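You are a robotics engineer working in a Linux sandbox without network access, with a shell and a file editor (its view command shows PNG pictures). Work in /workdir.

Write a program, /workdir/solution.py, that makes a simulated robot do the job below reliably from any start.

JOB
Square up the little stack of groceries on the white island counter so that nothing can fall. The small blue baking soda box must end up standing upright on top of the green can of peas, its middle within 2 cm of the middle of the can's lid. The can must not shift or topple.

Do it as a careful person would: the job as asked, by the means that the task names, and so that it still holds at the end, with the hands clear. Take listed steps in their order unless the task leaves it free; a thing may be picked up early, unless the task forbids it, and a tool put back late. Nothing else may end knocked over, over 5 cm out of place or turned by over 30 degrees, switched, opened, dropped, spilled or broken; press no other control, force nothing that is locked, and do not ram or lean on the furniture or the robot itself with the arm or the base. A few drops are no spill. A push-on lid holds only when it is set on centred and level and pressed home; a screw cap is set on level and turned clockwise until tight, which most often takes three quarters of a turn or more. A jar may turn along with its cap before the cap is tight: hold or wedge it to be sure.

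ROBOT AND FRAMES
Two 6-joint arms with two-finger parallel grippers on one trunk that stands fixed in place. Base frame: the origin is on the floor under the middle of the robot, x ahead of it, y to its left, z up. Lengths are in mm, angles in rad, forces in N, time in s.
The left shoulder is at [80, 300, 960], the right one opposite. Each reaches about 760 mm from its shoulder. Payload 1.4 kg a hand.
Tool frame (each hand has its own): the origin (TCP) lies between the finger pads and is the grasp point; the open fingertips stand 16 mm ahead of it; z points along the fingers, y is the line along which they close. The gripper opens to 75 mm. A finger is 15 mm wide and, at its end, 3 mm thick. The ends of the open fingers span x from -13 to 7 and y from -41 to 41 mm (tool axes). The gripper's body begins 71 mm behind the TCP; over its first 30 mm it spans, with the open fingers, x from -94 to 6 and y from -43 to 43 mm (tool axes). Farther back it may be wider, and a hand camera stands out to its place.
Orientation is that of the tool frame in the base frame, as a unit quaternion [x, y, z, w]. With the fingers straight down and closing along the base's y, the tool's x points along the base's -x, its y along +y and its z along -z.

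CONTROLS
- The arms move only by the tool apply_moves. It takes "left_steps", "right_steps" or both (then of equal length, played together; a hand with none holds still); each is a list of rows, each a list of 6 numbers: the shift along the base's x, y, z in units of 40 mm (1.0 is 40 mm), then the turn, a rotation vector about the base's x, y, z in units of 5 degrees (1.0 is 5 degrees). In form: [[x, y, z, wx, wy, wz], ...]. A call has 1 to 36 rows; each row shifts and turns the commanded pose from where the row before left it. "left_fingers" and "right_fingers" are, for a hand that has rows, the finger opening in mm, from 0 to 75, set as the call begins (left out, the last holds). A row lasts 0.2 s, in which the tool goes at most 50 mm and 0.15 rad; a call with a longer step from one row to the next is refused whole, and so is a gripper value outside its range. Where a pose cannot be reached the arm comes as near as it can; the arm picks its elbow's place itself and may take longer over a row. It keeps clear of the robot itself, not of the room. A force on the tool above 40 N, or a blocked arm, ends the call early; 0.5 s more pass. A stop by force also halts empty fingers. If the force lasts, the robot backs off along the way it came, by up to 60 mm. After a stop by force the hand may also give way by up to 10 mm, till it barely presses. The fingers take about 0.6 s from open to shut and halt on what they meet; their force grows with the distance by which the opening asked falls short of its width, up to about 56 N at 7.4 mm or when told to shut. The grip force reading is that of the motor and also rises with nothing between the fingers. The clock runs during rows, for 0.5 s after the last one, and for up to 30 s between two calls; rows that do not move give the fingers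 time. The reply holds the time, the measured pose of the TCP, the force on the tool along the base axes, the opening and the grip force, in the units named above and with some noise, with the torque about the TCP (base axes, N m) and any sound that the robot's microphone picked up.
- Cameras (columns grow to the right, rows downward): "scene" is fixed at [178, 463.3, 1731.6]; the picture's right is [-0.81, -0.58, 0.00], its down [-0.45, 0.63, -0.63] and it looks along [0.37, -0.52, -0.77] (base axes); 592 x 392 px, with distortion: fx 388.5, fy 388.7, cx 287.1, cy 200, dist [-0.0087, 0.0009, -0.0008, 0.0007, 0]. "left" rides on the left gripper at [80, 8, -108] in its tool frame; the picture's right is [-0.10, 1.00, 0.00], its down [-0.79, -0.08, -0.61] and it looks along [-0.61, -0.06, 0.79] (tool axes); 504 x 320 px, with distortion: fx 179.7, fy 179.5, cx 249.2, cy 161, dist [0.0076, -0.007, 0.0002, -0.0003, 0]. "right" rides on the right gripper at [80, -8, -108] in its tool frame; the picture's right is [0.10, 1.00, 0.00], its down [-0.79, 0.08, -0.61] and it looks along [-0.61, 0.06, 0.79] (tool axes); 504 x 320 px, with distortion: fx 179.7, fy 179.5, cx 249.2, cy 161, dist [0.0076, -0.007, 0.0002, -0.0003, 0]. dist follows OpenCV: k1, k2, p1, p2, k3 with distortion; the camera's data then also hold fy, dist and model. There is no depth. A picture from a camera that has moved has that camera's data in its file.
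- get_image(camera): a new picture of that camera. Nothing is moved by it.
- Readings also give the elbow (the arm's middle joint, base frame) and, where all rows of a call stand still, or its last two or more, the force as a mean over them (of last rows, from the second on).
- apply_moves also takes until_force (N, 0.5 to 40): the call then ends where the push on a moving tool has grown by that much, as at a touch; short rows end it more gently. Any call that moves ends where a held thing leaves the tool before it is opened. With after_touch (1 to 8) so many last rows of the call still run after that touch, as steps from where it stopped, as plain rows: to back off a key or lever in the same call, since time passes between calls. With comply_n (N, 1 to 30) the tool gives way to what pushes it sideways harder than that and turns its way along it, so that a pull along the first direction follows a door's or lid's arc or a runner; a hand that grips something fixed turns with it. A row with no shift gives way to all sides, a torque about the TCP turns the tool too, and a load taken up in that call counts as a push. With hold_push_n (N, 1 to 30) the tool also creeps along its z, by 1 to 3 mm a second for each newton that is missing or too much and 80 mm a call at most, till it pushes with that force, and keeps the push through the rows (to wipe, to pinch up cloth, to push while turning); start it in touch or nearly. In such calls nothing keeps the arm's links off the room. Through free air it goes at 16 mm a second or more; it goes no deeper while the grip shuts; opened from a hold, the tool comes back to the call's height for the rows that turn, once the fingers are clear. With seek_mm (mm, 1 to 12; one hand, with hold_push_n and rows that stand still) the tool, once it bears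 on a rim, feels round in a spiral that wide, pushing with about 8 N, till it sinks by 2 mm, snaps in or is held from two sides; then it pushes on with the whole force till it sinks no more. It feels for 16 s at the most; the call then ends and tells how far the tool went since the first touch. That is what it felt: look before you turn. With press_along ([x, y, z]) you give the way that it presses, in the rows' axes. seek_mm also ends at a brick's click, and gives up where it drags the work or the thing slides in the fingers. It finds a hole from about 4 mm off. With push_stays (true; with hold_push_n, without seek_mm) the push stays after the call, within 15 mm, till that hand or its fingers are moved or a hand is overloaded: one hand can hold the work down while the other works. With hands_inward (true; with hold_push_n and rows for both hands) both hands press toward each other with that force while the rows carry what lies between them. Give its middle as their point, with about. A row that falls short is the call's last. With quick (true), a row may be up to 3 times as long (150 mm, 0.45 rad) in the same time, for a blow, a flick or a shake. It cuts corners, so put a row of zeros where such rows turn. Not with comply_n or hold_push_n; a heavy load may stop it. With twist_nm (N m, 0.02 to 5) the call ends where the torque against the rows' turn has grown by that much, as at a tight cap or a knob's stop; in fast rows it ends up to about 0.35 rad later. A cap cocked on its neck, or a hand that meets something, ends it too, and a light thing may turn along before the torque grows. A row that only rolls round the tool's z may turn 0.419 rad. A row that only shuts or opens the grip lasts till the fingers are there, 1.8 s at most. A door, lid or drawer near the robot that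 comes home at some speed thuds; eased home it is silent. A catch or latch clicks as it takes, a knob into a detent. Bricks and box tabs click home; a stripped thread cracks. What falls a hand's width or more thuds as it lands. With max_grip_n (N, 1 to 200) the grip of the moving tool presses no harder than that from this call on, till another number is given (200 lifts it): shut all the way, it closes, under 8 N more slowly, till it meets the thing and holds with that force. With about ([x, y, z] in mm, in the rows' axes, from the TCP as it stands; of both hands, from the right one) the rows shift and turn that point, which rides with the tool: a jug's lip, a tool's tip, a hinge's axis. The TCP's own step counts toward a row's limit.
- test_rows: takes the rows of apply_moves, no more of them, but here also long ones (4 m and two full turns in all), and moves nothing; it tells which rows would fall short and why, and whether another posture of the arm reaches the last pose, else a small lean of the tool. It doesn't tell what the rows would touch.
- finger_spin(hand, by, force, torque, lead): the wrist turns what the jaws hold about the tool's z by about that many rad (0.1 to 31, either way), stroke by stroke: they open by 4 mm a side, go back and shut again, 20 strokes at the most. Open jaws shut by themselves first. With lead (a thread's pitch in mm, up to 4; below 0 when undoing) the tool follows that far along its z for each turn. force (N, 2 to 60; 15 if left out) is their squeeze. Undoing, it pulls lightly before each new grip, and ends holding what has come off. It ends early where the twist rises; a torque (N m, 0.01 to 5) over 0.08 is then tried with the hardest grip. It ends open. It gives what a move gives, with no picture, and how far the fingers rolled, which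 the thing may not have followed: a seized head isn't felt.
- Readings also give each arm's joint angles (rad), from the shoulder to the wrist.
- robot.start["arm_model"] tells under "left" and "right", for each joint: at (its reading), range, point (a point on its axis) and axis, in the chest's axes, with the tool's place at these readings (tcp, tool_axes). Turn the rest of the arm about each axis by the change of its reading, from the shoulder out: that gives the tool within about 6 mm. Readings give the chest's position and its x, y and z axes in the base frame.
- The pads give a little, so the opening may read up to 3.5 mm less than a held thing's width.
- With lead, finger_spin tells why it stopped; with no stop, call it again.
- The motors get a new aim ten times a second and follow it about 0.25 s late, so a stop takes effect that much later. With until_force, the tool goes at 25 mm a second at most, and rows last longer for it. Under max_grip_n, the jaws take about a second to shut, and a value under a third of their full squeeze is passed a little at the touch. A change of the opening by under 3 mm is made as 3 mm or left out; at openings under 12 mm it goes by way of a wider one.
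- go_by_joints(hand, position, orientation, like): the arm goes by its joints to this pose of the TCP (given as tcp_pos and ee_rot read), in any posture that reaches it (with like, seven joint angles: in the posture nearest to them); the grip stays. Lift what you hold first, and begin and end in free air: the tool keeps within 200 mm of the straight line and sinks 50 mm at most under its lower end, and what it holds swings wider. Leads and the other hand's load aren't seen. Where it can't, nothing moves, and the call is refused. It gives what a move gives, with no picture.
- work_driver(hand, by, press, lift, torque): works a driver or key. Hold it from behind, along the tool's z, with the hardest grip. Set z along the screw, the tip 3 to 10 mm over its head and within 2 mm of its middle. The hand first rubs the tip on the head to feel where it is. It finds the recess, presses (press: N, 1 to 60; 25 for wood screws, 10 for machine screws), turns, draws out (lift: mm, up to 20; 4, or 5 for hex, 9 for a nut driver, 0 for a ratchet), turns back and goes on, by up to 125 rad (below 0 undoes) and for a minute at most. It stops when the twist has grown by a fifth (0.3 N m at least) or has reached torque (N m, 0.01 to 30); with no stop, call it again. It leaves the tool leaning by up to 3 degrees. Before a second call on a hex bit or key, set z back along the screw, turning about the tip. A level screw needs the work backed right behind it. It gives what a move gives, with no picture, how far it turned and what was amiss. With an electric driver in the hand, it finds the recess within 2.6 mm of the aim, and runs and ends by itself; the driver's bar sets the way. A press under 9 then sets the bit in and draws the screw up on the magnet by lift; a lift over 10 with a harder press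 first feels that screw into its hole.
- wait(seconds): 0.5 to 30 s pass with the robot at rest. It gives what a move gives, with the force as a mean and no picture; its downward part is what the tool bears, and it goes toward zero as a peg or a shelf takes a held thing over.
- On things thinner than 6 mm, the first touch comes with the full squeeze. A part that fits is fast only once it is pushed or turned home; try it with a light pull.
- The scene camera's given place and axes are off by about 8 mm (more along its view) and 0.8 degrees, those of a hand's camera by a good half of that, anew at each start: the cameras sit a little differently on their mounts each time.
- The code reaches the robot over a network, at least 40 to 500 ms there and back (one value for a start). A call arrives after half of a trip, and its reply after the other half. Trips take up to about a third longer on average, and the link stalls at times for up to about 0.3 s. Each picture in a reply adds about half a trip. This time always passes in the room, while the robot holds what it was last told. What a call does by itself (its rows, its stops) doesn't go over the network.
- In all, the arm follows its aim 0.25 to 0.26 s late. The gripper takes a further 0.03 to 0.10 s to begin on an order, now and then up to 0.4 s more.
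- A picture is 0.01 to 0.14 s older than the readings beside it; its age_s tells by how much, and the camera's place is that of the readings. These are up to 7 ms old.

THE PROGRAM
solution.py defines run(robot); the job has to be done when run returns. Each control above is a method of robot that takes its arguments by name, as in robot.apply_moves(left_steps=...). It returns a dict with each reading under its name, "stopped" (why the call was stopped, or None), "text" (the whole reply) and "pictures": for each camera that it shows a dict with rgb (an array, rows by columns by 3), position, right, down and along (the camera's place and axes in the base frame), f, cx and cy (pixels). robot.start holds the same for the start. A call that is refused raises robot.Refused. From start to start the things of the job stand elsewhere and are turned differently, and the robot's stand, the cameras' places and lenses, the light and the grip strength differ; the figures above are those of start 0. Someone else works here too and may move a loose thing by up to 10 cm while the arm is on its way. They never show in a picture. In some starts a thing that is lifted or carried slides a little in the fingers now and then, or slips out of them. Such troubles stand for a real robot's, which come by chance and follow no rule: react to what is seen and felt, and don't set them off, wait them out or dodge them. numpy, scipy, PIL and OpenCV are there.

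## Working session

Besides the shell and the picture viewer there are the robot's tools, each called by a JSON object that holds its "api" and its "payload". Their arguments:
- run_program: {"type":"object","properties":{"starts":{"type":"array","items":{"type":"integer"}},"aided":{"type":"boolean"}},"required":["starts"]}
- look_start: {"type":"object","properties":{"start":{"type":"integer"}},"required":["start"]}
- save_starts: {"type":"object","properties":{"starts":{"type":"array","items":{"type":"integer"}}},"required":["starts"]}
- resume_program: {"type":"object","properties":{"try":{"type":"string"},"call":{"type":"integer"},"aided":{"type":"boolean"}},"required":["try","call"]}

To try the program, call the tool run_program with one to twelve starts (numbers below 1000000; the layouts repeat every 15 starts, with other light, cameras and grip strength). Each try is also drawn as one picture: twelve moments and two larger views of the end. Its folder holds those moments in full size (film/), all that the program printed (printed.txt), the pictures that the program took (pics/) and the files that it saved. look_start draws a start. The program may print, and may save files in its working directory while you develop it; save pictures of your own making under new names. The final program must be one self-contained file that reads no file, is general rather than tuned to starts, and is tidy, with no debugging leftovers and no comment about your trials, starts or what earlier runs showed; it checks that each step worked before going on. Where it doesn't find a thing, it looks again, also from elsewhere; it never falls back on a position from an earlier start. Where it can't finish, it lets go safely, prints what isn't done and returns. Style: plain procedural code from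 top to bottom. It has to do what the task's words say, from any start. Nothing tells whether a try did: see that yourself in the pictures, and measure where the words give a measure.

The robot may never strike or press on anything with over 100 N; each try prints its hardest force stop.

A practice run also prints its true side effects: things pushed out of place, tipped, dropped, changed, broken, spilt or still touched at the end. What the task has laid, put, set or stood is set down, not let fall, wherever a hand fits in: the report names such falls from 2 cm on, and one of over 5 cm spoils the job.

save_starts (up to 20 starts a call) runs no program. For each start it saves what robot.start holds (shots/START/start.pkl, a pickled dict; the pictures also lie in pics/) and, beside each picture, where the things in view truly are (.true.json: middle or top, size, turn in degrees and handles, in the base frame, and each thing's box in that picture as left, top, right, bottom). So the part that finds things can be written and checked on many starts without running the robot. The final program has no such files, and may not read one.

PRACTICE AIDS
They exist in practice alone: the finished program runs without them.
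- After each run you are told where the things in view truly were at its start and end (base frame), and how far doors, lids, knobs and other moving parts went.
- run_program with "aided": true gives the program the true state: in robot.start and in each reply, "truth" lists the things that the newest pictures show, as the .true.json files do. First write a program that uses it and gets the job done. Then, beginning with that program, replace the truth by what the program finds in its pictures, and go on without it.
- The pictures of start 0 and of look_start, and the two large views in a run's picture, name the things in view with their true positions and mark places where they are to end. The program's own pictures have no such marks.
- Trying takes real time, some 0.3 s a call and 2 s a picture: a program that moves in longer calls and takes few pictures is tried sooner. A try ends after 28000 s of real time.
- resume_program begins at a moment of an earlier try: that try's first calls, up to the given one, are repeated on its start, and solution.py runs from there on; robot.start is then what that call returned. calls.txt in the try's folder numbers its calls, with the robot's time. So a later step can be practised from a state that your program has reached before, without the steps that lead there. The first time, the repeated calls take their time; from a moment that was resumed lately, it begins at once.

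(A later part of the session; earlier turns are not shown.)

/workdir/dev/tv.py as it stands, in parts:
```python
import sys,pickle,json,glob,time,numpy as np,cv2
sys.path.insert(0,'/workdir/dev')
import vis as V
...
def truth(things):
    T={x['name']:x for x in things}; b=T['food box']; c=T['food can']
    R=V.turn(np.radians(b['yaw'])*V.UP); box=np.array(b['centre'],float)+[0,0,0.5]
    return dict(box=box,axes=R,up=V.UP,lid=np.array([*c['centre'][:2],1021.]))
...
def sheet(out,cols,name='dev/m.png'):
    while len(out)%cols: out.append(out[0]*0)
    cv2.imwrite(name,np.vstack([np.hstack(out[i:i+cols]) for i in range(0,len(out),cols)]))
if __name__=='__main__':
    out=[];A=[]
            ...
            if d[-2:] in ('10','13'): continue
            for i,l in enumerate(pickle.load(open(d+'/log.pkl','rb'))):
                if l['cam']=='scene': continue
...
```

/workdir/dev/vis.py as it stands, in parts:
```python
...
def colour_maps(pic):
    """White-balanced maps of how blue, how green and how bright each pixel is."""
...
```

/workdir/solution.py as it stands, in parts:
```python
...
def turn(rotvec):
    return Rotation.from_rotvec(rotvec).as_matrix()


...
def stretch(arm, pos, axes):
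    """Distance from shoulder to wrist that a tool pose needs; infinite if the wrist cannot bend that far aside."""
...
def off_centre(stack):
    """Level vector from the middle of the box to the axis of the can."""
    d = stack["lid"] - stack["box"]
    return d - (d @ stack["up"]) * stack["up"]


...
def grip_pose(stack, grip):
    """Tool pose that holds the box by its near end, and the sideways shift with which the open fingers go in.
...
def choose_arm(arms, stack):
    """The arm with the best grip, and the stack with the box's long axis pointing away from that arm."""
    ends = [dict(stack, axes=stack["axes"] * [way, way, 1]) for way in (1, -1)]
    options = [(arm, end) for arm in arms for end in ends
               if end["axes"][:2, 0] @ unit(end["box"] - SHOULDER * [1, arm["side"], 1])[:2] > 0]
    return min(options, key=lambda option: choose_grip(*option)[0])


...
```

{"api": "run_program", "payload": {"starts": [0,11,13], "aided": true}}

```text
start 0: the program ran to its end; ended at 31 s after 24 calls; force stops 0; side effects: none; picture: runs/010_start0/film.png
truly, at the start (base frame, mm): food box middle [700.0, -5.0, 1078.0], turned -32.0 degrees; food can middle [707.0, 16.0, 965.0], turned -122.0 degrees; odds drawer middle [708.0, -446.0, 765.0], slid to 0.0 (shut 0.0, open 316.0); cookie mold drawer middle [708.0, 531.0, 765.0], slid to 0.0 (shut 0.0, open 316.0); napkin drawer middle [707.0, 40.0, 765.0], slid to 0.0 (shut 0.0, open 316.0)
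truly, at the end (base frame, mm): food box middle [708.0, 15.0, 1078.0], turned -34.0 degrees; food can middle [707.0, 16.0, 965.0], turned -122.0 degrees; batter jug middle [883.0, 50.0, 973.0], turned -150.0 degrees; napkin drawer middle [707.0, 40.0, 765.0], slid to 0.0 (shut 0.0, open 316.0); odds drawer middle [708.0, -446.0, 765.0], slid to 0.0 (shut 0.0, open 316.0); waffle iron switch middle [855.0, -180.0, 937.0], turned to -0.0 degrees (shut 0.0, open 44.0); nutcracker lever middle [994.0, 220.0, 1114.0], turned to -0.0 degrees (shut 0.0, open 55.0); nutcracker middle [982.0, 220.0, 960.0], turned -90.0 degrees; small tumbler middle [850.0, 420.0, 955.0], turned -90.0 degrees; waffle iron lid middle [987.0, -150.0, 1002.0], turned to -0.0 degrees (shut 0.0, open 102.0); waffle iron middle [987.0, -150.0, 947.0], turned -90.0 degrees
truly, parts that move: odds drawer slides from 0 (shut) to 316 (open) mm: 0 at the start, 0 to 0 on the way, 0 at the end; cookie mold drawer slides from 0 (shut) to 316 (open) mm: 0 at the start, 0 to 0 on the way, 0 at the end; napkin drawer slides from 0 (shut) to 316 (open) mm: 0 at the start, 0 to 0 on the way, 0 at the end; nutcracker lever turns from 0 (shut) to 55 (open) degrees: -0 at the start, -0 to -0 on the way, -0 at the end; waffle iron switch turns from 0 (shut) to 44 (open) degrees: -0 at the start, -0 to -0 on the way, -0 at the end; waffle iron lid turns from 0 (shut) to 102 (open) degrees: -0 at the start, -0 to -0 on the way, -0 at the end
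off 3.6228866190417257

start 11: the program ran to its end; ended at 35 s after 25 calls; force stops 0; side effects: none; picture: runs/010_start11/film.png
truly, at the start (base frame, mm): food box middle [734.0, 1.0, 1078.0], turned 103.0 degrees; food can middle [714.0, -9.0, 965.0], turned 13.0 degrees; odds drawer middle [758.0, -396.0, 765.0], slid to 0.0 (shut 0.0, open 316.0); napkin drawer middle [757.0, 90.0, 765.0], slid to 0.0 (shut 0.0, open 316.0)
truly, at the end (base frame, mm): food box middle [716.0, -5.0, 1078.0], turned 127.0 degrees; food can middle [714.0, -9.0, 965.0], turned 13.0 degrees; napkin drawer middle [757.0, 90.0, 765.0], slid to 0.0 (shut 0.0, open 316.0); batter jug middle [933.0, 100.0, 973.0], turned -150.0 degrees; waffle iron switch middle [905.0, -130.0, 937.0], turned to -0.0 degrees (shut 0.0, open 44.0); odds drawer middle [758.0, -396.0, 765.0], slid to 0.0 (shut 0.0, open 316.0); waffle iron lid middle [1037.0, -100.0, 1002.0], turned to -0.0 degrees (shut 0.0, open 102.0)
truly, parts that move: odds drawer slides from 0 (shut) to 316 (open) mm: 0 at the start, 0 to 0 on the way, 0 at the end; napkin drawer slides from 0 (shut) to 316 (open) mm: 0 at the start, 0 to 0 on the way, 0 at the end; nutcracker lever turns from 0 (shut) to 55 (open) degrees: -0 at the start, -0 to -0 on the way, -0 at the end; waffle iron switch turns from 0 (shut) to 44 (open) degrees: -0 at the start, -0 to -0 on the way, -0 at the end; waffle iron lid turns from 0 (shut) to 102 (open) degrees: -0 at the start, -0 to -0 on the way, -0 at the end
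off 4.1106977569289285

start 13: the program crashed; ended at 6 s after 4 calls; force stops 0; side effects: none; picture: runs/010_start13/film.png
truly, at the start (base frame, mm): food box middle [651.0, -60.0, 1078.0], turned -82.0 degrees; food can middle [671.0, -52.0, 965.0], turned -172.0 degrees; odds drawer middle [708.0, -396.0, 765.0], slid to 0.0 (shut 0.0, open 316.0); napkin drawer middle [707.0, 90.0, 765.0], slid to 0.0 (shut 0.0, open 316.0); cookie mold drawer middle [708.0, 581.0, 765.0], slid to 0.0 (shut 0.0, open 316.0)
truly, at the end (base frame, mm): food box middle [651.0, -60.0, 1078.0], turned -82.0 degrees; food can middle [671.0, -52.0, 965.0], turned -172.0 degrees; napkin drawer middle [707.0, 90.0, 765.0], slid to 0.0 (shut 0.0, open 316.0); batter jug middle [883.0, 100.0, 973.0], turned -150.0 degrees; odds drawer middle [708.0, -396.0, 765.0], slid to 0.0 (shut 0.0, open 316.0); waffle iron switch middle [855.0, -130.0, 937.0], turned to -0.0 degrees (shut 0.0, open 44.0)
truly, parts that move: odds drawer slides from 0 (shut) to 316 (open) mm: 0 at the start, 0 to 0 on the way, 0 at the end; napkin drawer slides from 0 (shut) to 316 (open) mm: 0 at the start, 0 to 0 on the way, 0 at the end; cookie mold drawer slides from 0 (shut) to 316 (open) mm: 0 at the start, 0 to 0 on the way, 0 at the end; waffle iron switch turns from 0 (shut) to 44 (open) degrees: -0 at the start, -0 to -0 on the way, -0 at the end
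Traceback (most recent call last):
  File "solution.py", line 663, in run
    stack = look(arm, find_from_hand, stack)
  File "solution.py", line 514, in look
    raise Setback("the stack was not seen clearly")
<run_path>.Setback: the stack was not seen clearly
```

```bash
cd /workdir; tail -n +12 runs/010_start0/notes.txt | cut -c1-220; echo; cat runs/010_start11/notes.txt | cut -c1-220; echo; cat runs/010_start13/notes.txt | cut -c1-220
cat > dev/show.py <<'E'
import sys,pickle,numpy as np,cv2
sys.path.insert(0,'/workdir/dev')
import tv
def load(d):
    out=[]
    with open(d+'/log.pkl','rb') as f:
        while True:
            try: out.append(pickle.load(f))
            except EOFError: return out
def full(l):
    im=cv2.resize(l['pic']['rgb'][...,::-1],None,fx=1.25,fy=1.25,interpolation=cv2.INTER_CUBIC); s=l.get('stack')
    if s is not None and 'dbg' in s:
        e,used,good,m,shown=s['dbg']
        for p in m[shown]: cv2.circle(im,tuple(int(round(v)) for v in (p+0.5)*1.25-0.5),1,(0,0,255),-1)
    im=cv2.resize(im,(630,400)) if l['cam']=='scene' else im[::-1,::-1].copy()
    cv2.putText(im,l.get('who',''),(5,20),0,0.6,(0,0,255),2); return im
if __name__=='__main__':
    out=[]
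    for a in sys.argv[1:]:
        d,_,idx=a.partition(':'); L=load('/workdir/runs/'+d)
        out+=[full(L[i]) for i in (map(int,idx.split(',')) if idx else range(len(L)))]
    tv.sheet(out,3)
E
python dev/show.py 010_start13:0 010_start11
```

```text
run/approach 12.5 [ 694.8   -7.3 1069.9] lag [ 7.3 -1.7  2.2] [ 0.2  0.9 -0.4] S472 Fz -0.8 w 75.0 0.1   [ 700   -5 1078] -32 t0 [707  16 965] -122 t0
  look lid [ 704.1   12.6 1028.7] box in tool [-17.    1.4   2.1] rot [-0.1  0.2 -0.2] up [0.3 2.1] off [-6.1 21.7] gap -0.1 tilt [0. 0.] 0.69 0.92
run/close_on 13.8 [ 694.8   -7.5 1070.1] lag [ 7.5 -1.6  2.1] [ 0.2  0.9 -0.4] S472 Fz -0.7 w 57.9 0.0   [ 700   -5 1078] -32 t0 [707  16 965] -122 t0
run/close_on 16.2 [ 695.6   -6.7 1070.1] lag [ 7.5 -2.7  1.9] [ 0.2  0.8 -0.4] S472 Fz 0.6 w 49.9 34.0   [ 699   -6 1078] -33 t0 [707  16 965] -122 t0
  look lid [ 703.9   12.8 1029.1] box in tool [-17.6   0.3   0.4] rot [-0.6 -0.6 -0.4] up [-0.2  2.7] off [-5.6 22.2] gap 0.1 tilt [ 0. -0.] 0.71 0.94
run/centre_b 18.5 [ 697.1   -5.8 1072.7] lag [-43.8  -2.6   1.4] [ 0.5 -6.9  1.2] S475 Fz -4.7 w 49.9 34.2   [ 700   -6 1079] -33 t0 [707  16 965] -122 t0
  look lid [ 705.1   14.3 1031.1] box in tool [-18.6  -0.5   0. ] rot [ 0.8 -1.8 -0.1] up [0.1 2.6] off [-6.  23.3] gap 1.8 tilt [1.5 0.5] 0.77 0.93
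run/centre_b 20.8 [ 703.5   11.1 1072.6] lag [-43.    3.2  -0.2] [-0.1 -6.8  1.3] S475 Fz -4.3 w 49.9 33.8   [ 706    8 1079] -34 t0 [707  16 965] -122 t0
  look lid [ 705.6   16.9 1031.8] box in tool [-19.6   0.3  -1. ] rot [ 0.5 -3.2 -0.9] up [0.1 2.6] off [-1.6  7.5] gap 2.7 tilt [ 3.  -0.5] 0.79 0.93
run/centre_b 22.1 [ 706.3   18.1 1072.7] lag [-42.6   3.3  -0.1] [-0.  -6.8  1.4] S475 Fz -3.0 w 49.9 33.5   [ 708   15 1079] -34 t0 [707  16 965] -122 t0
  look lid [ 705.2   17.1 1032. ] box in tool [-18.8  -0.2  -2.1] rot [ 0.6 -3.4 -0.4] up [0.2 2.6] off [0.8 0.6] gap 2.1 tilt [3.3 0. ] 0.75 0.91
run/centre_b 24.6 [ 706.1   17.5 1070.5] lag [ 0.4  0.6 -0.2] [-0.3 -0.1 -0.1] S472 Fz -0.2 w 49.9 33.8   [ 708   15 1079] -34 t0 [707  16 965] -122 t0
let_go/set_fing 26.6 [ 705.5   16.1 1070.8] lag [ 0.6  2.1 -0.5] [-0.6 -0.1 -0. ] S472 Fz 0.3 w 55.8 0.0   [ 708   15 1078] -34 t0 [707  16 965] -122 t0
let_go/set_fing 27.7 [ 705.6   16.3 1070.9] lag [ 0.7  1.9 -0.5] [-0.4 -0.  -0.1] S472 Fz 1.3 w 74.9 0.0   [ 708   15 1078] -34 t0 [707  16 965] -122 t0
run/back_out 30.7 [ 619.1   79.5 1061.9] lag [-8.2 -1.4 -3.4] [-0.  -1.1  0.2] S373 Fz 1.0 w 74.9 0.0   [ 708   15 1078] -34 t0 [707  16 965] -122 t0
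  look lid [ 704.8   12.8 1031.9] box in tool [-27.3  -7.  110. ] rot [ 2.1 -2.   0.3] up [-0.7  2.5] off [-3.6  0.6] gap -0.1 tilt [0. 0.] 0.89 0.85

<module>/run 2.0 [393.8 300.5 969. ] lag [-2.6 -0.2 -6.5] [ 0.2 -0.9 -0. ] S442 Fz -2.5 w 74.9 0.2   [ 734    1 1078] 103 t0 [714  -9 965] 13 t0
<module>/run 5.5 [ 628.4  164.9 1089.3] lag [1.4 2.3 2.1] [ 0.2 -0.4 -0. ] S474 Fz -1.9 w 74.9 0.0   [ 734    1 1078] 103 t0 [714  -9 965] 13 t0
  look lid [ 715.4  -11.2 1015.8] box in tool [-36.8   4.  197.4] rot [ 18.8 -14.8   1.3] up [1.1 0.1] off [  3.2 -22.5] gap -0.0 tilt [-0. -0.] 0.65 0.58
  grip (28, 13, 38)
run/approach 7.9 [ 666.8   94.2 1063.1] lag [ 8.6 -0.3  2. ] [-0.1  0.5 -0.8] S435 Fz 2.5 w 74.9 0.1   [ 734    1 1078] 103 t0 [714  -9 965] 13 t0
settle/steer 9.2 [ 668.6   93.1 1056. ] lag [10.  -1.2  1.9] [ 0.1  0.8 -0.8] S435 Fz 1.8 w 74.9 0.2   [ 734    1 1078] 103 t0 [714  -9 965] 13 t0
  look lid [ 718.3   -9.5 1014.2] box in tool [-15.9  -8.8 118.5] rot [28.7  1.2 -0.1] up [ 1.6 -0.7] off [  4.  -22.1] gap -0.0 tilt [0. 0.] 0.74 0.68
  grip (30, 13, 38)
run/approach 11.0 [ 693.3   65.6 1058.3] lag [4.5 0.1 3.5] [ 0.1  0.4 -0. ] S466 Fz -0.4 w 74.9 0.0   [ 734    1 1078] 103 t0 [714  -9 965] 13 t0
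  look lid [ 719.5   -8.7 1015.5] box in tool [-15.9  -9.9  80.5] rot [30.2  0.5 -0.1] up [ 1.6 -0.9] off [  4.7 -21.4] gap -0.0 tilt [-0.  0.] 0.75 0.69
  grip (30, 13, 38)
run/approach 13.9 [ 729.    27.8 1057.8] lag [ 5.5 -0.6  2.4] [ 0.1  0.4 -0. ] S506 Fz -1.8 w 74.9 0.0   [ 734    1 1078] 103 t0 [714  -9 965] 13 t0
  look lid [ 719.7   -6.6 1017.5] box in tool [-17.2  -9.2  27.7] rot [30.9  0.1 -0. ] up [ 1.4 -0.5] off [  3.9 -21.6] gap -0.0 tilt [0. 0.] 0.59 0.71
settle/steer 15.3 [ 729.3   29.3 1056.6] lag [6.6 0.3 1.5] [ 0.6  0.5 -0.1] S506 Fz -0.5 w 74.9 0.0   [ 734    1 1078] 103 t0 [714  -9 965] 13 t0
run/close_on 16.8 [ 727.7   26.6 1047.4] lag [-2.6 -2.3  0.4] [ 0.1 -0.2  0.2] S503 Fz 1.0 w 72.1 0.1   [ 734    1 1078] 103 t0 [714  -9 965] 13 t0
run/close_on 19.3 [ 725.3   25.3 1047.3] lag [-2.8 -5.1  1. ] [0.5 0.1 0.1] S501 Fz 0.4 w 51.8 37.2   [ 744   -8 1079] 126 t1 [714  -9 965] 13 t0
  look lid [ 720.3   -8.2 1018.7] box in tool [-29.3  -3.6  42.1] rot [6.8 0.1 0.1] up [ 1.6 -0.7] off [-17.1 -24.5] gap 0.1 tilt [-0.  0.] 0.88 0.61
run/centre_b 21.7 [ 725.8   25.6 1050. ] lag [-43.8  -0.2   0.7] [ 0.1 -6.2  3.9] S504 Fz -1.0 w 51.8 36.5   [ 744   -9 1079] 126 t1 [714  -9 965] 13 t0
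  look lid [ 720.2   -6.9 1019.6] box in tool [-28.7  -3.9  42.8] rot [6.9 0.3 0.1] up [ 1.4 -0.7] off [-19.  -24.4] gap 1.4 tilt [-0.4 -0.1] 0.88 0.67
run/centre_b 24.5 [ 700.4   29.9 1048.3] lag [-46.2  -5.8  -0.3] [ 0.8 -5.4  3.4] S476 Fz -2.0 w 51.8 36.3   [ 720   -3 1079] 127 t0 [714  -9 965] 13 t0
  look lid [ 719.9   -7.7 1018.9] box in tool [-29.6  -4.1  42.9] rot [7.4 0.1 0.2] up [ 1.6 -0.5] off [-0.1 -6.6] gap 1.1 tilt [0.6 0.9] 0.86 0.67
run/centre_b 26.2 [ 695.7   27.5 1048.4] lag [-46.2  -7.3   0.1] [ 1.2 -5.5  3.4] S472 Fz -2.4 w 51.8 36.1   [ 716   -6 1079] 128 t0 [714  -9 965] 13 t0
  look lid [ 720.    -8.4 1018.9] box in tool [-29.4  -4.3  42.8] rot [7.4 0.2 0.3] up [ 1.7 -0.4] off [ 1.3 -1.7] gap 0.8 tilt [0.3 1. ] 0.88 0.67
run/centre_b 29.0 [ 697.1   30.3 1046.5] lag [-0.8 -3.   1.1] [1.1 0.1 0.1] S473 Fz -1.1 w 51.8 36.3   [ 716   -6 1079] 128 t1 [714  -9 965] 13 t0
let_go/set_fing 30.7 [ 696.9   29.8 1046.6] lag [-0.7 -2.5  0.8] [ 1.2  0.2 -0. ] S473 Fz 0.8 w 55.6 0.1   [ 716   -5 1078] 127 t0 [714  -9 965] 13 t0
let_go/set_fing 32.0 [ 697.    29.9 1046.6] lag [-0.7 -2.6  0.8] [ 1.2  0.2 -0. ] S473 Fz 0.4 w 74.5 0.1   [ 716   -5 1078] 127 t0 [714  -9 965] 13 t0
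run/back_out 34.7 [ 640.2   87.9 1038.3] lag [-8.9 -1.4 -1.3] [ 0.5 -0.7  0.7] S407 Fz -0.9 w 74.5 0.0   [ 716   -5 1078] 127 t0 [714  -9 965] 13 t0
  look lid [ 717.2   -4.4 1013.3] box in tool [-37.1  -2.7 122.3] rot [ 6.4 -0.5  0.8] up [ 1.6 -0.8] off [-1.5 -3.8] gap 0.0 tilt [0. 0.] 0.91 0.74

<module>/run 1.9 [397.7 301.7 972. ] lag [ 0.1 -0.2 -3.6] [ 0.  -0.7  0.1] S442 Fz -2.7 w 74.9 0.0   [ 651  -60 1078] -82 t0 [671 -52 965] -172 t0
<module>/run 5.6 [ 568.1  113.1 1074.9] lag [-2.8  0.1  4.6] [ 0.5 -0.5  0.5] S437 Fz -2.2 w 74.9 0.1   [ 651  -60 1078] -82 t0 [671 -52 965] -172 t0
  look lid [ 766.6 -281.6 1020.5] box in tool [-86.7  15.6 302.4] rot [ 15.2 -14.4   6.8] up [-3.9 -1.9] off [122.5  33.6] gap 0.0 tilt [0. 0.] 0.11 0.61
  look lid [ 767.1 -282.3 1020.5] box in tool [-87.1  15.9 303.5] rot [ 14.9 -14.4   6.6] up [-3.8 -1.9] off [122.4  32.8] gap 0.0 tilt [-0. -0.] 0.12 0.62
```

View /workdir/dev/m.png

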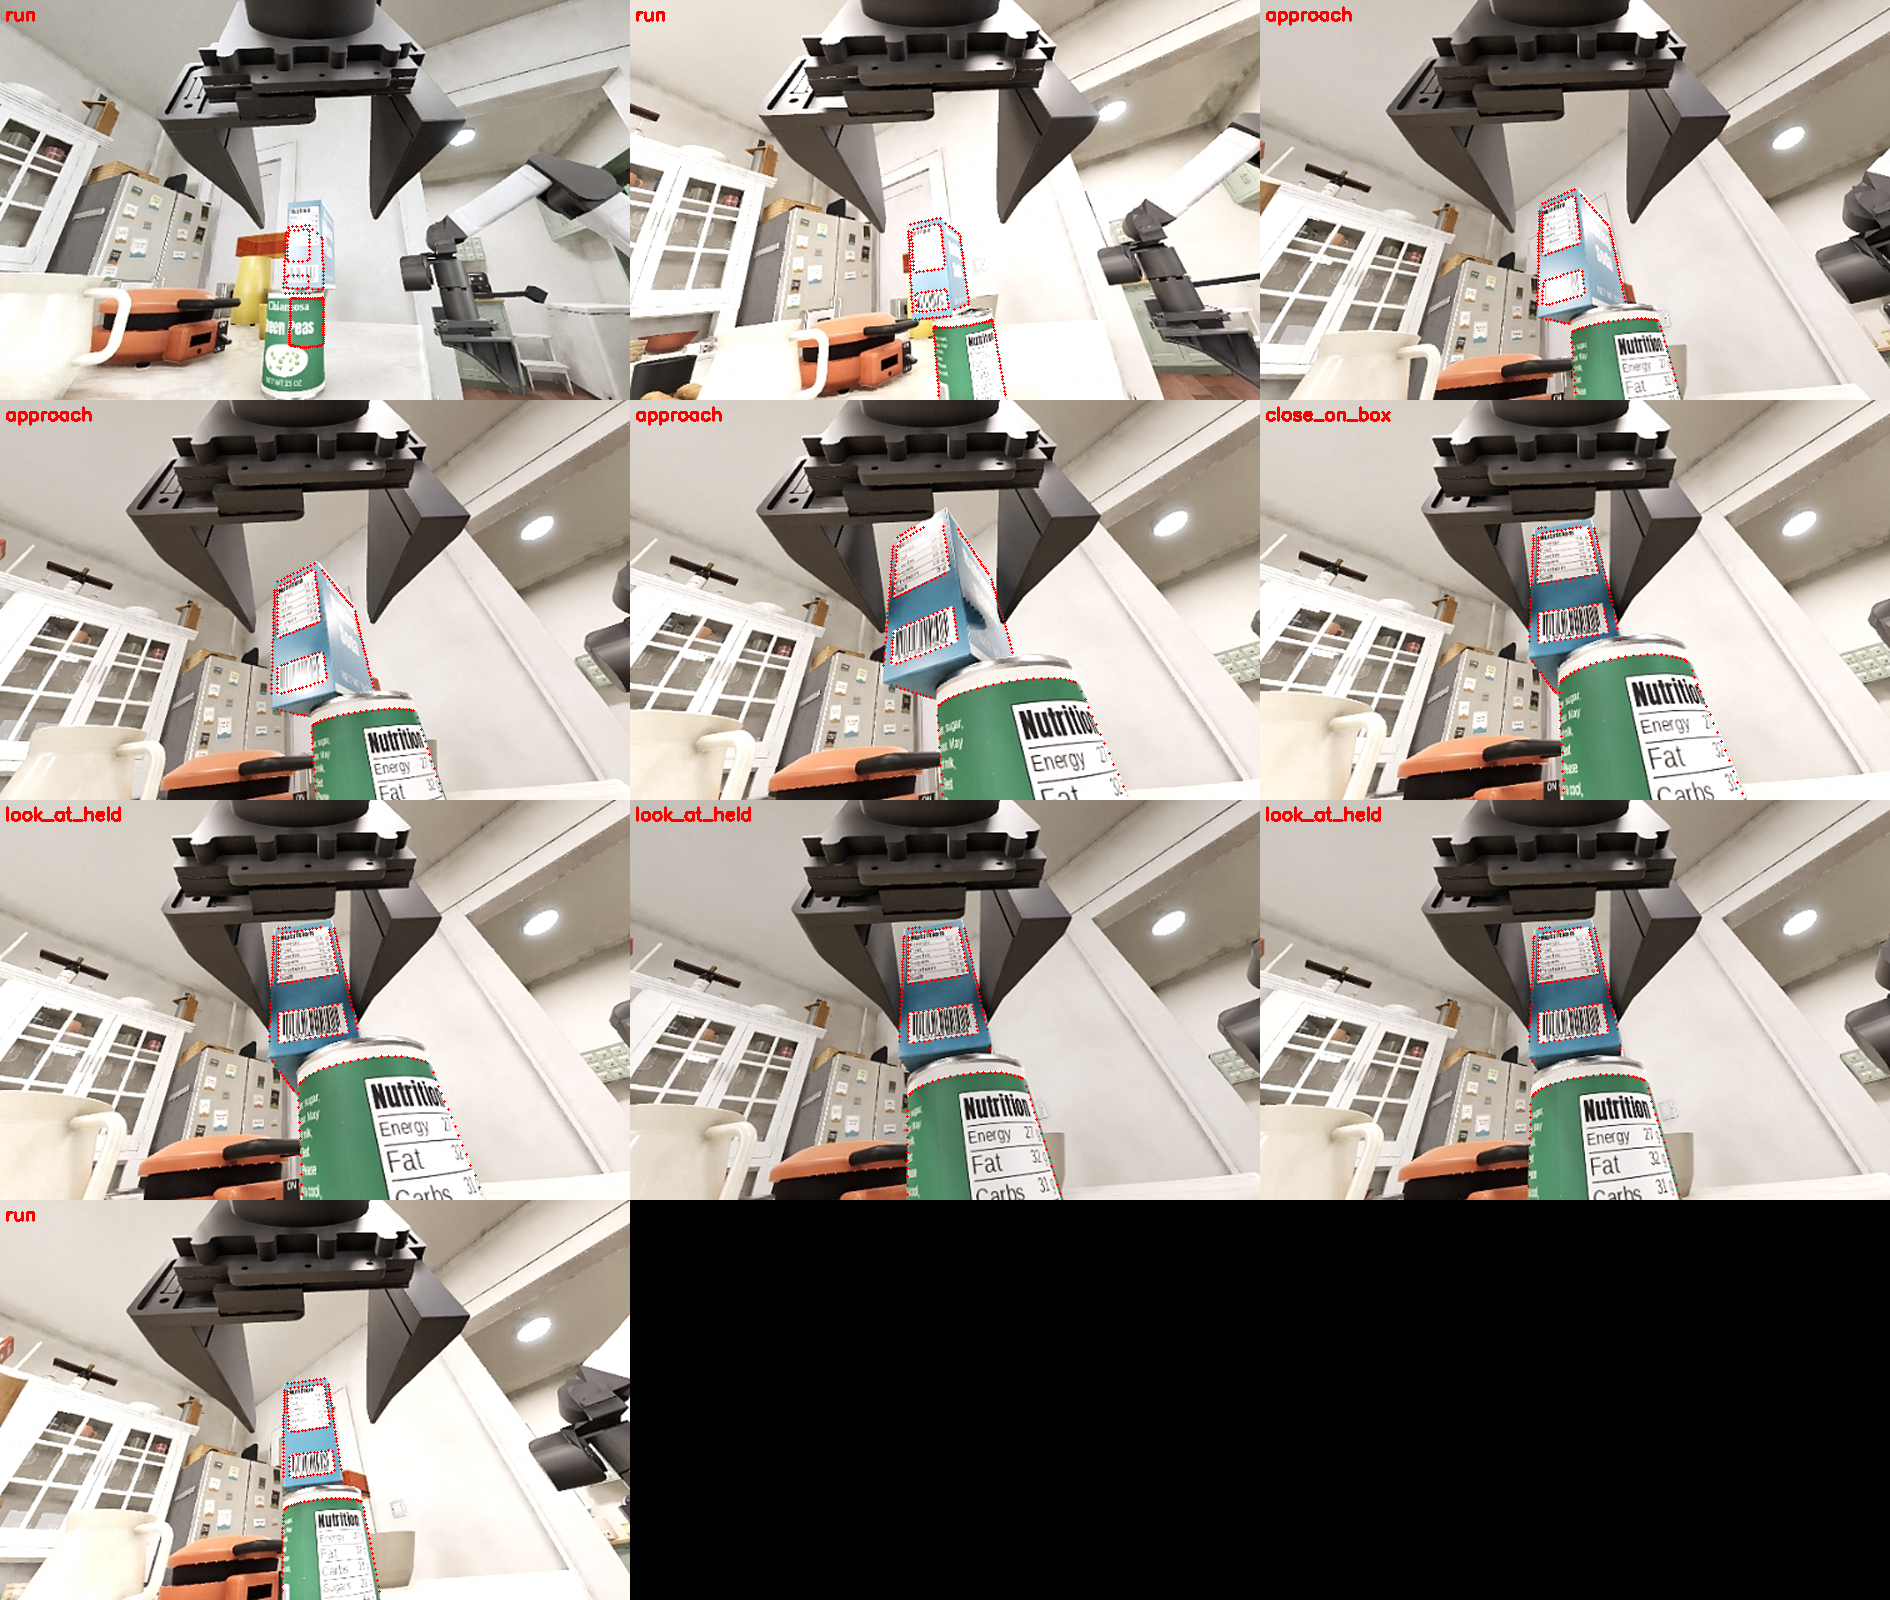

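```bash
cd /workdir; python - <<'E'
import sys,numpy as np,cv2
sys.path.insert(0,'dev'); import vis as V, show
l=show.load('runs/010_start13')[0]; im=l['pic']['rgb'][::-1,::-1]
for y in range(162,232,8): print(y,[tuple(int(v) for v in im[y,x]) for x in (225,231,243,255,260,265,272)])
m=V.colour_maps(l['pic'])
crop=lambda a: cv2.resize(a[::-1,::-1][140:320,180:320],None,fx=4,fy=4,interpolation=cv2.INTER_NEAREST)
g=lambda a: cv2.cvtColor(np.clip(a,0,255).astype(np.uint8),cv2.COLOR_GRAY2BGR)
cv2.imwrite('dev/m.png',np.hstack([crop(l['pic']['rgb'][...,::-1]),crop(g(m['box']*4)),crop(g(m['box_mask']*255))]))
E
```

```text
162 [(241, 242, 243), (191, 206, 215), (163, 197, 217), (149, 187, 207), (237, 239, 238), (240, 239, 240), (238, 238, 238)]
170 [(241, 242, 244), (203, 214, 224), (255, 255, 255), (177, 193, 205), (214, 224, 233), (238, 239, 237), (239, 239, 238)]
178 [(244, 245, 244), (224, 236, 246), (248, 249, 252), (199, 213, 223), (234, 246, 255), (217, 227, 234), (237, 237, 237)]
186 [(196, 144, 103), (229, 235, 241), (255, 255, 255), (221, 232, 240), (254, 255, 255), (238, 244, 248), (242, 241, 239)]
194 [(181, 67, 29), (252, 255, 255), (255, 255, 255), (236, 245, 254), (236, 245, 255), (200, 213, 224), (239, 241, 239)]
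202 [(187, 97, 41), (238, 248, 254), (214, 231, 244), (216, 234, 246), (199, 212, 219), (225, 233, 238), (238, 238, 237)]
210 [(237, 237, 238), (233, 245, 255), (212, 228, 241), (218, 235, 247), (186, 205, 218), (191, 208, 220), (232, 230, 229)]
218 [(235, 237, 236), (255, 255, 255), (246, 249, 252), (210, 225, 237), (185, 205, 218), (189, 207, 219), (224, 224, 222)]
226 [(233, 235, 237), (214, 231, 241), (199, 219, 230), (200, 222, 236), (194, 208, 217), (190, 204, 214), (220, 217, 215)]
```

View /workdir/dev/m.png

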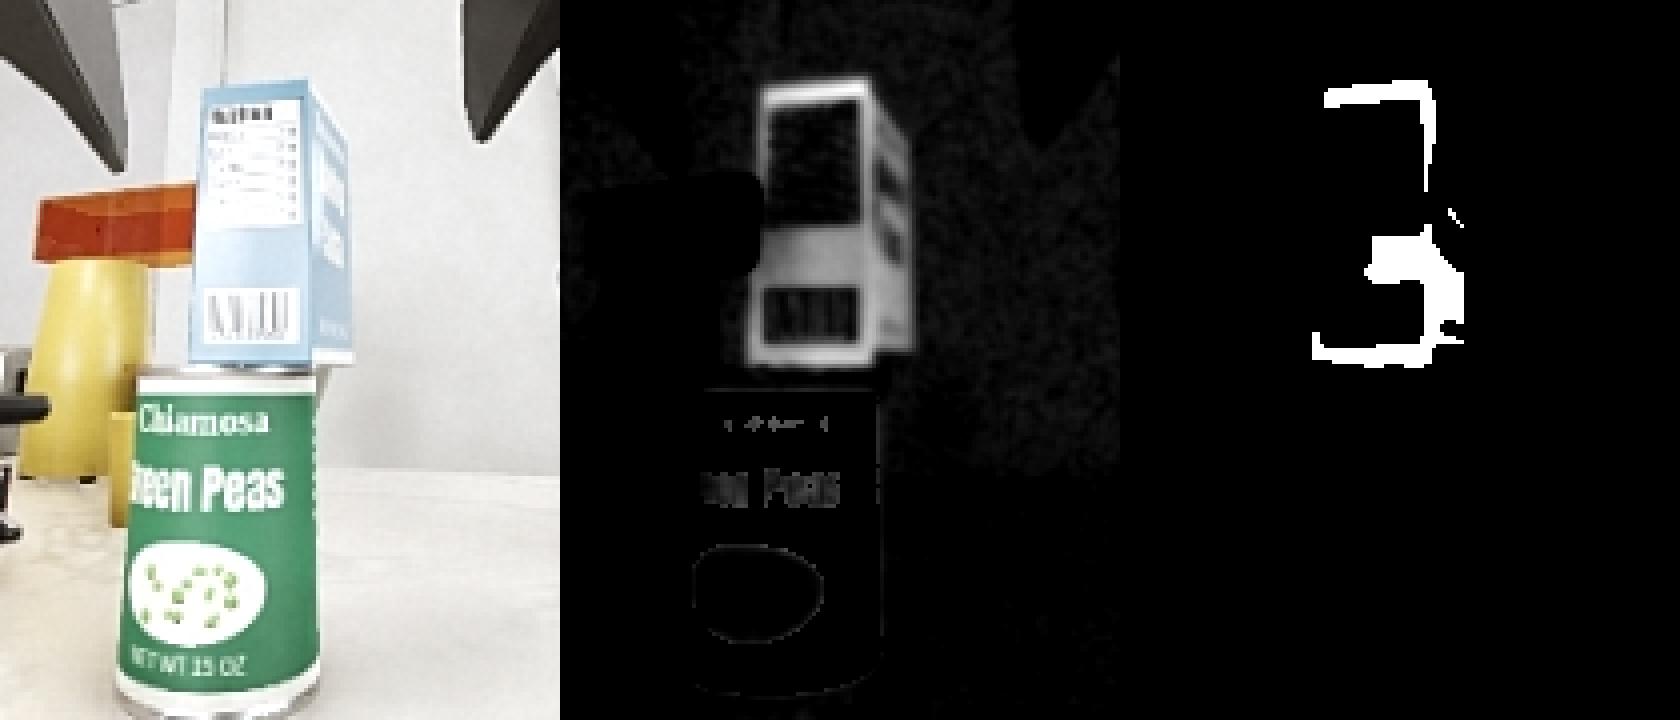

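```bash
cd /workdir; python - <<'E'
import sys,json,numpy as np
sys.path.insert(0,'.'); sys.path.insert(0,'dev')
import solution as S, tv
arm=dict(hand='left',side=1)
for k,skew in ((11,26),(13,8),(10,8),(1,2),(7,0)):
    t=tv.truth(json.load(open(f'shots/{k}/pics/000_scene.true.json'))['things'])
    a,s=S.choose_arm([arm,dict(hand='right',side=-1)],t)
    for h in (38,32):
        pos,axes,aside,room=S.grip_pose(s,(np.radians(skew),15,h))
        print(k,h,[round(max(S.stretch(a,p,axes@S.turn([0,np.radians(pt),0])) for p in (pos+aside,pos+S.off_centre(s)))) for pt in (5,0,-3,-6,-9,-12,-16)])
E
```

```text
11 38 [514, 504, 499, 495, 491, 489, 488]
11 32 [512, 502, 497, 493, 490, 488, 487]
13 38 [519, 508, 503, 500, 497, 497, 497]
13 32 [517, 507, 502, 498, 496, 496, 497]
10 38 [514, 504, 499, 495, 492, 490, 490]
10 32 [513, 502, 497, 494, 491, 489, 489]
1 38 [517, 506, 501, 497, 494, 492, 491]
1 32 [515, 505, 500, 496, 493, 491, 491]
7 38 [490, 479, 474, 469, 466, 463, 461]
7 32 [488, 477, 472, 468, 464, 462, 460]
```

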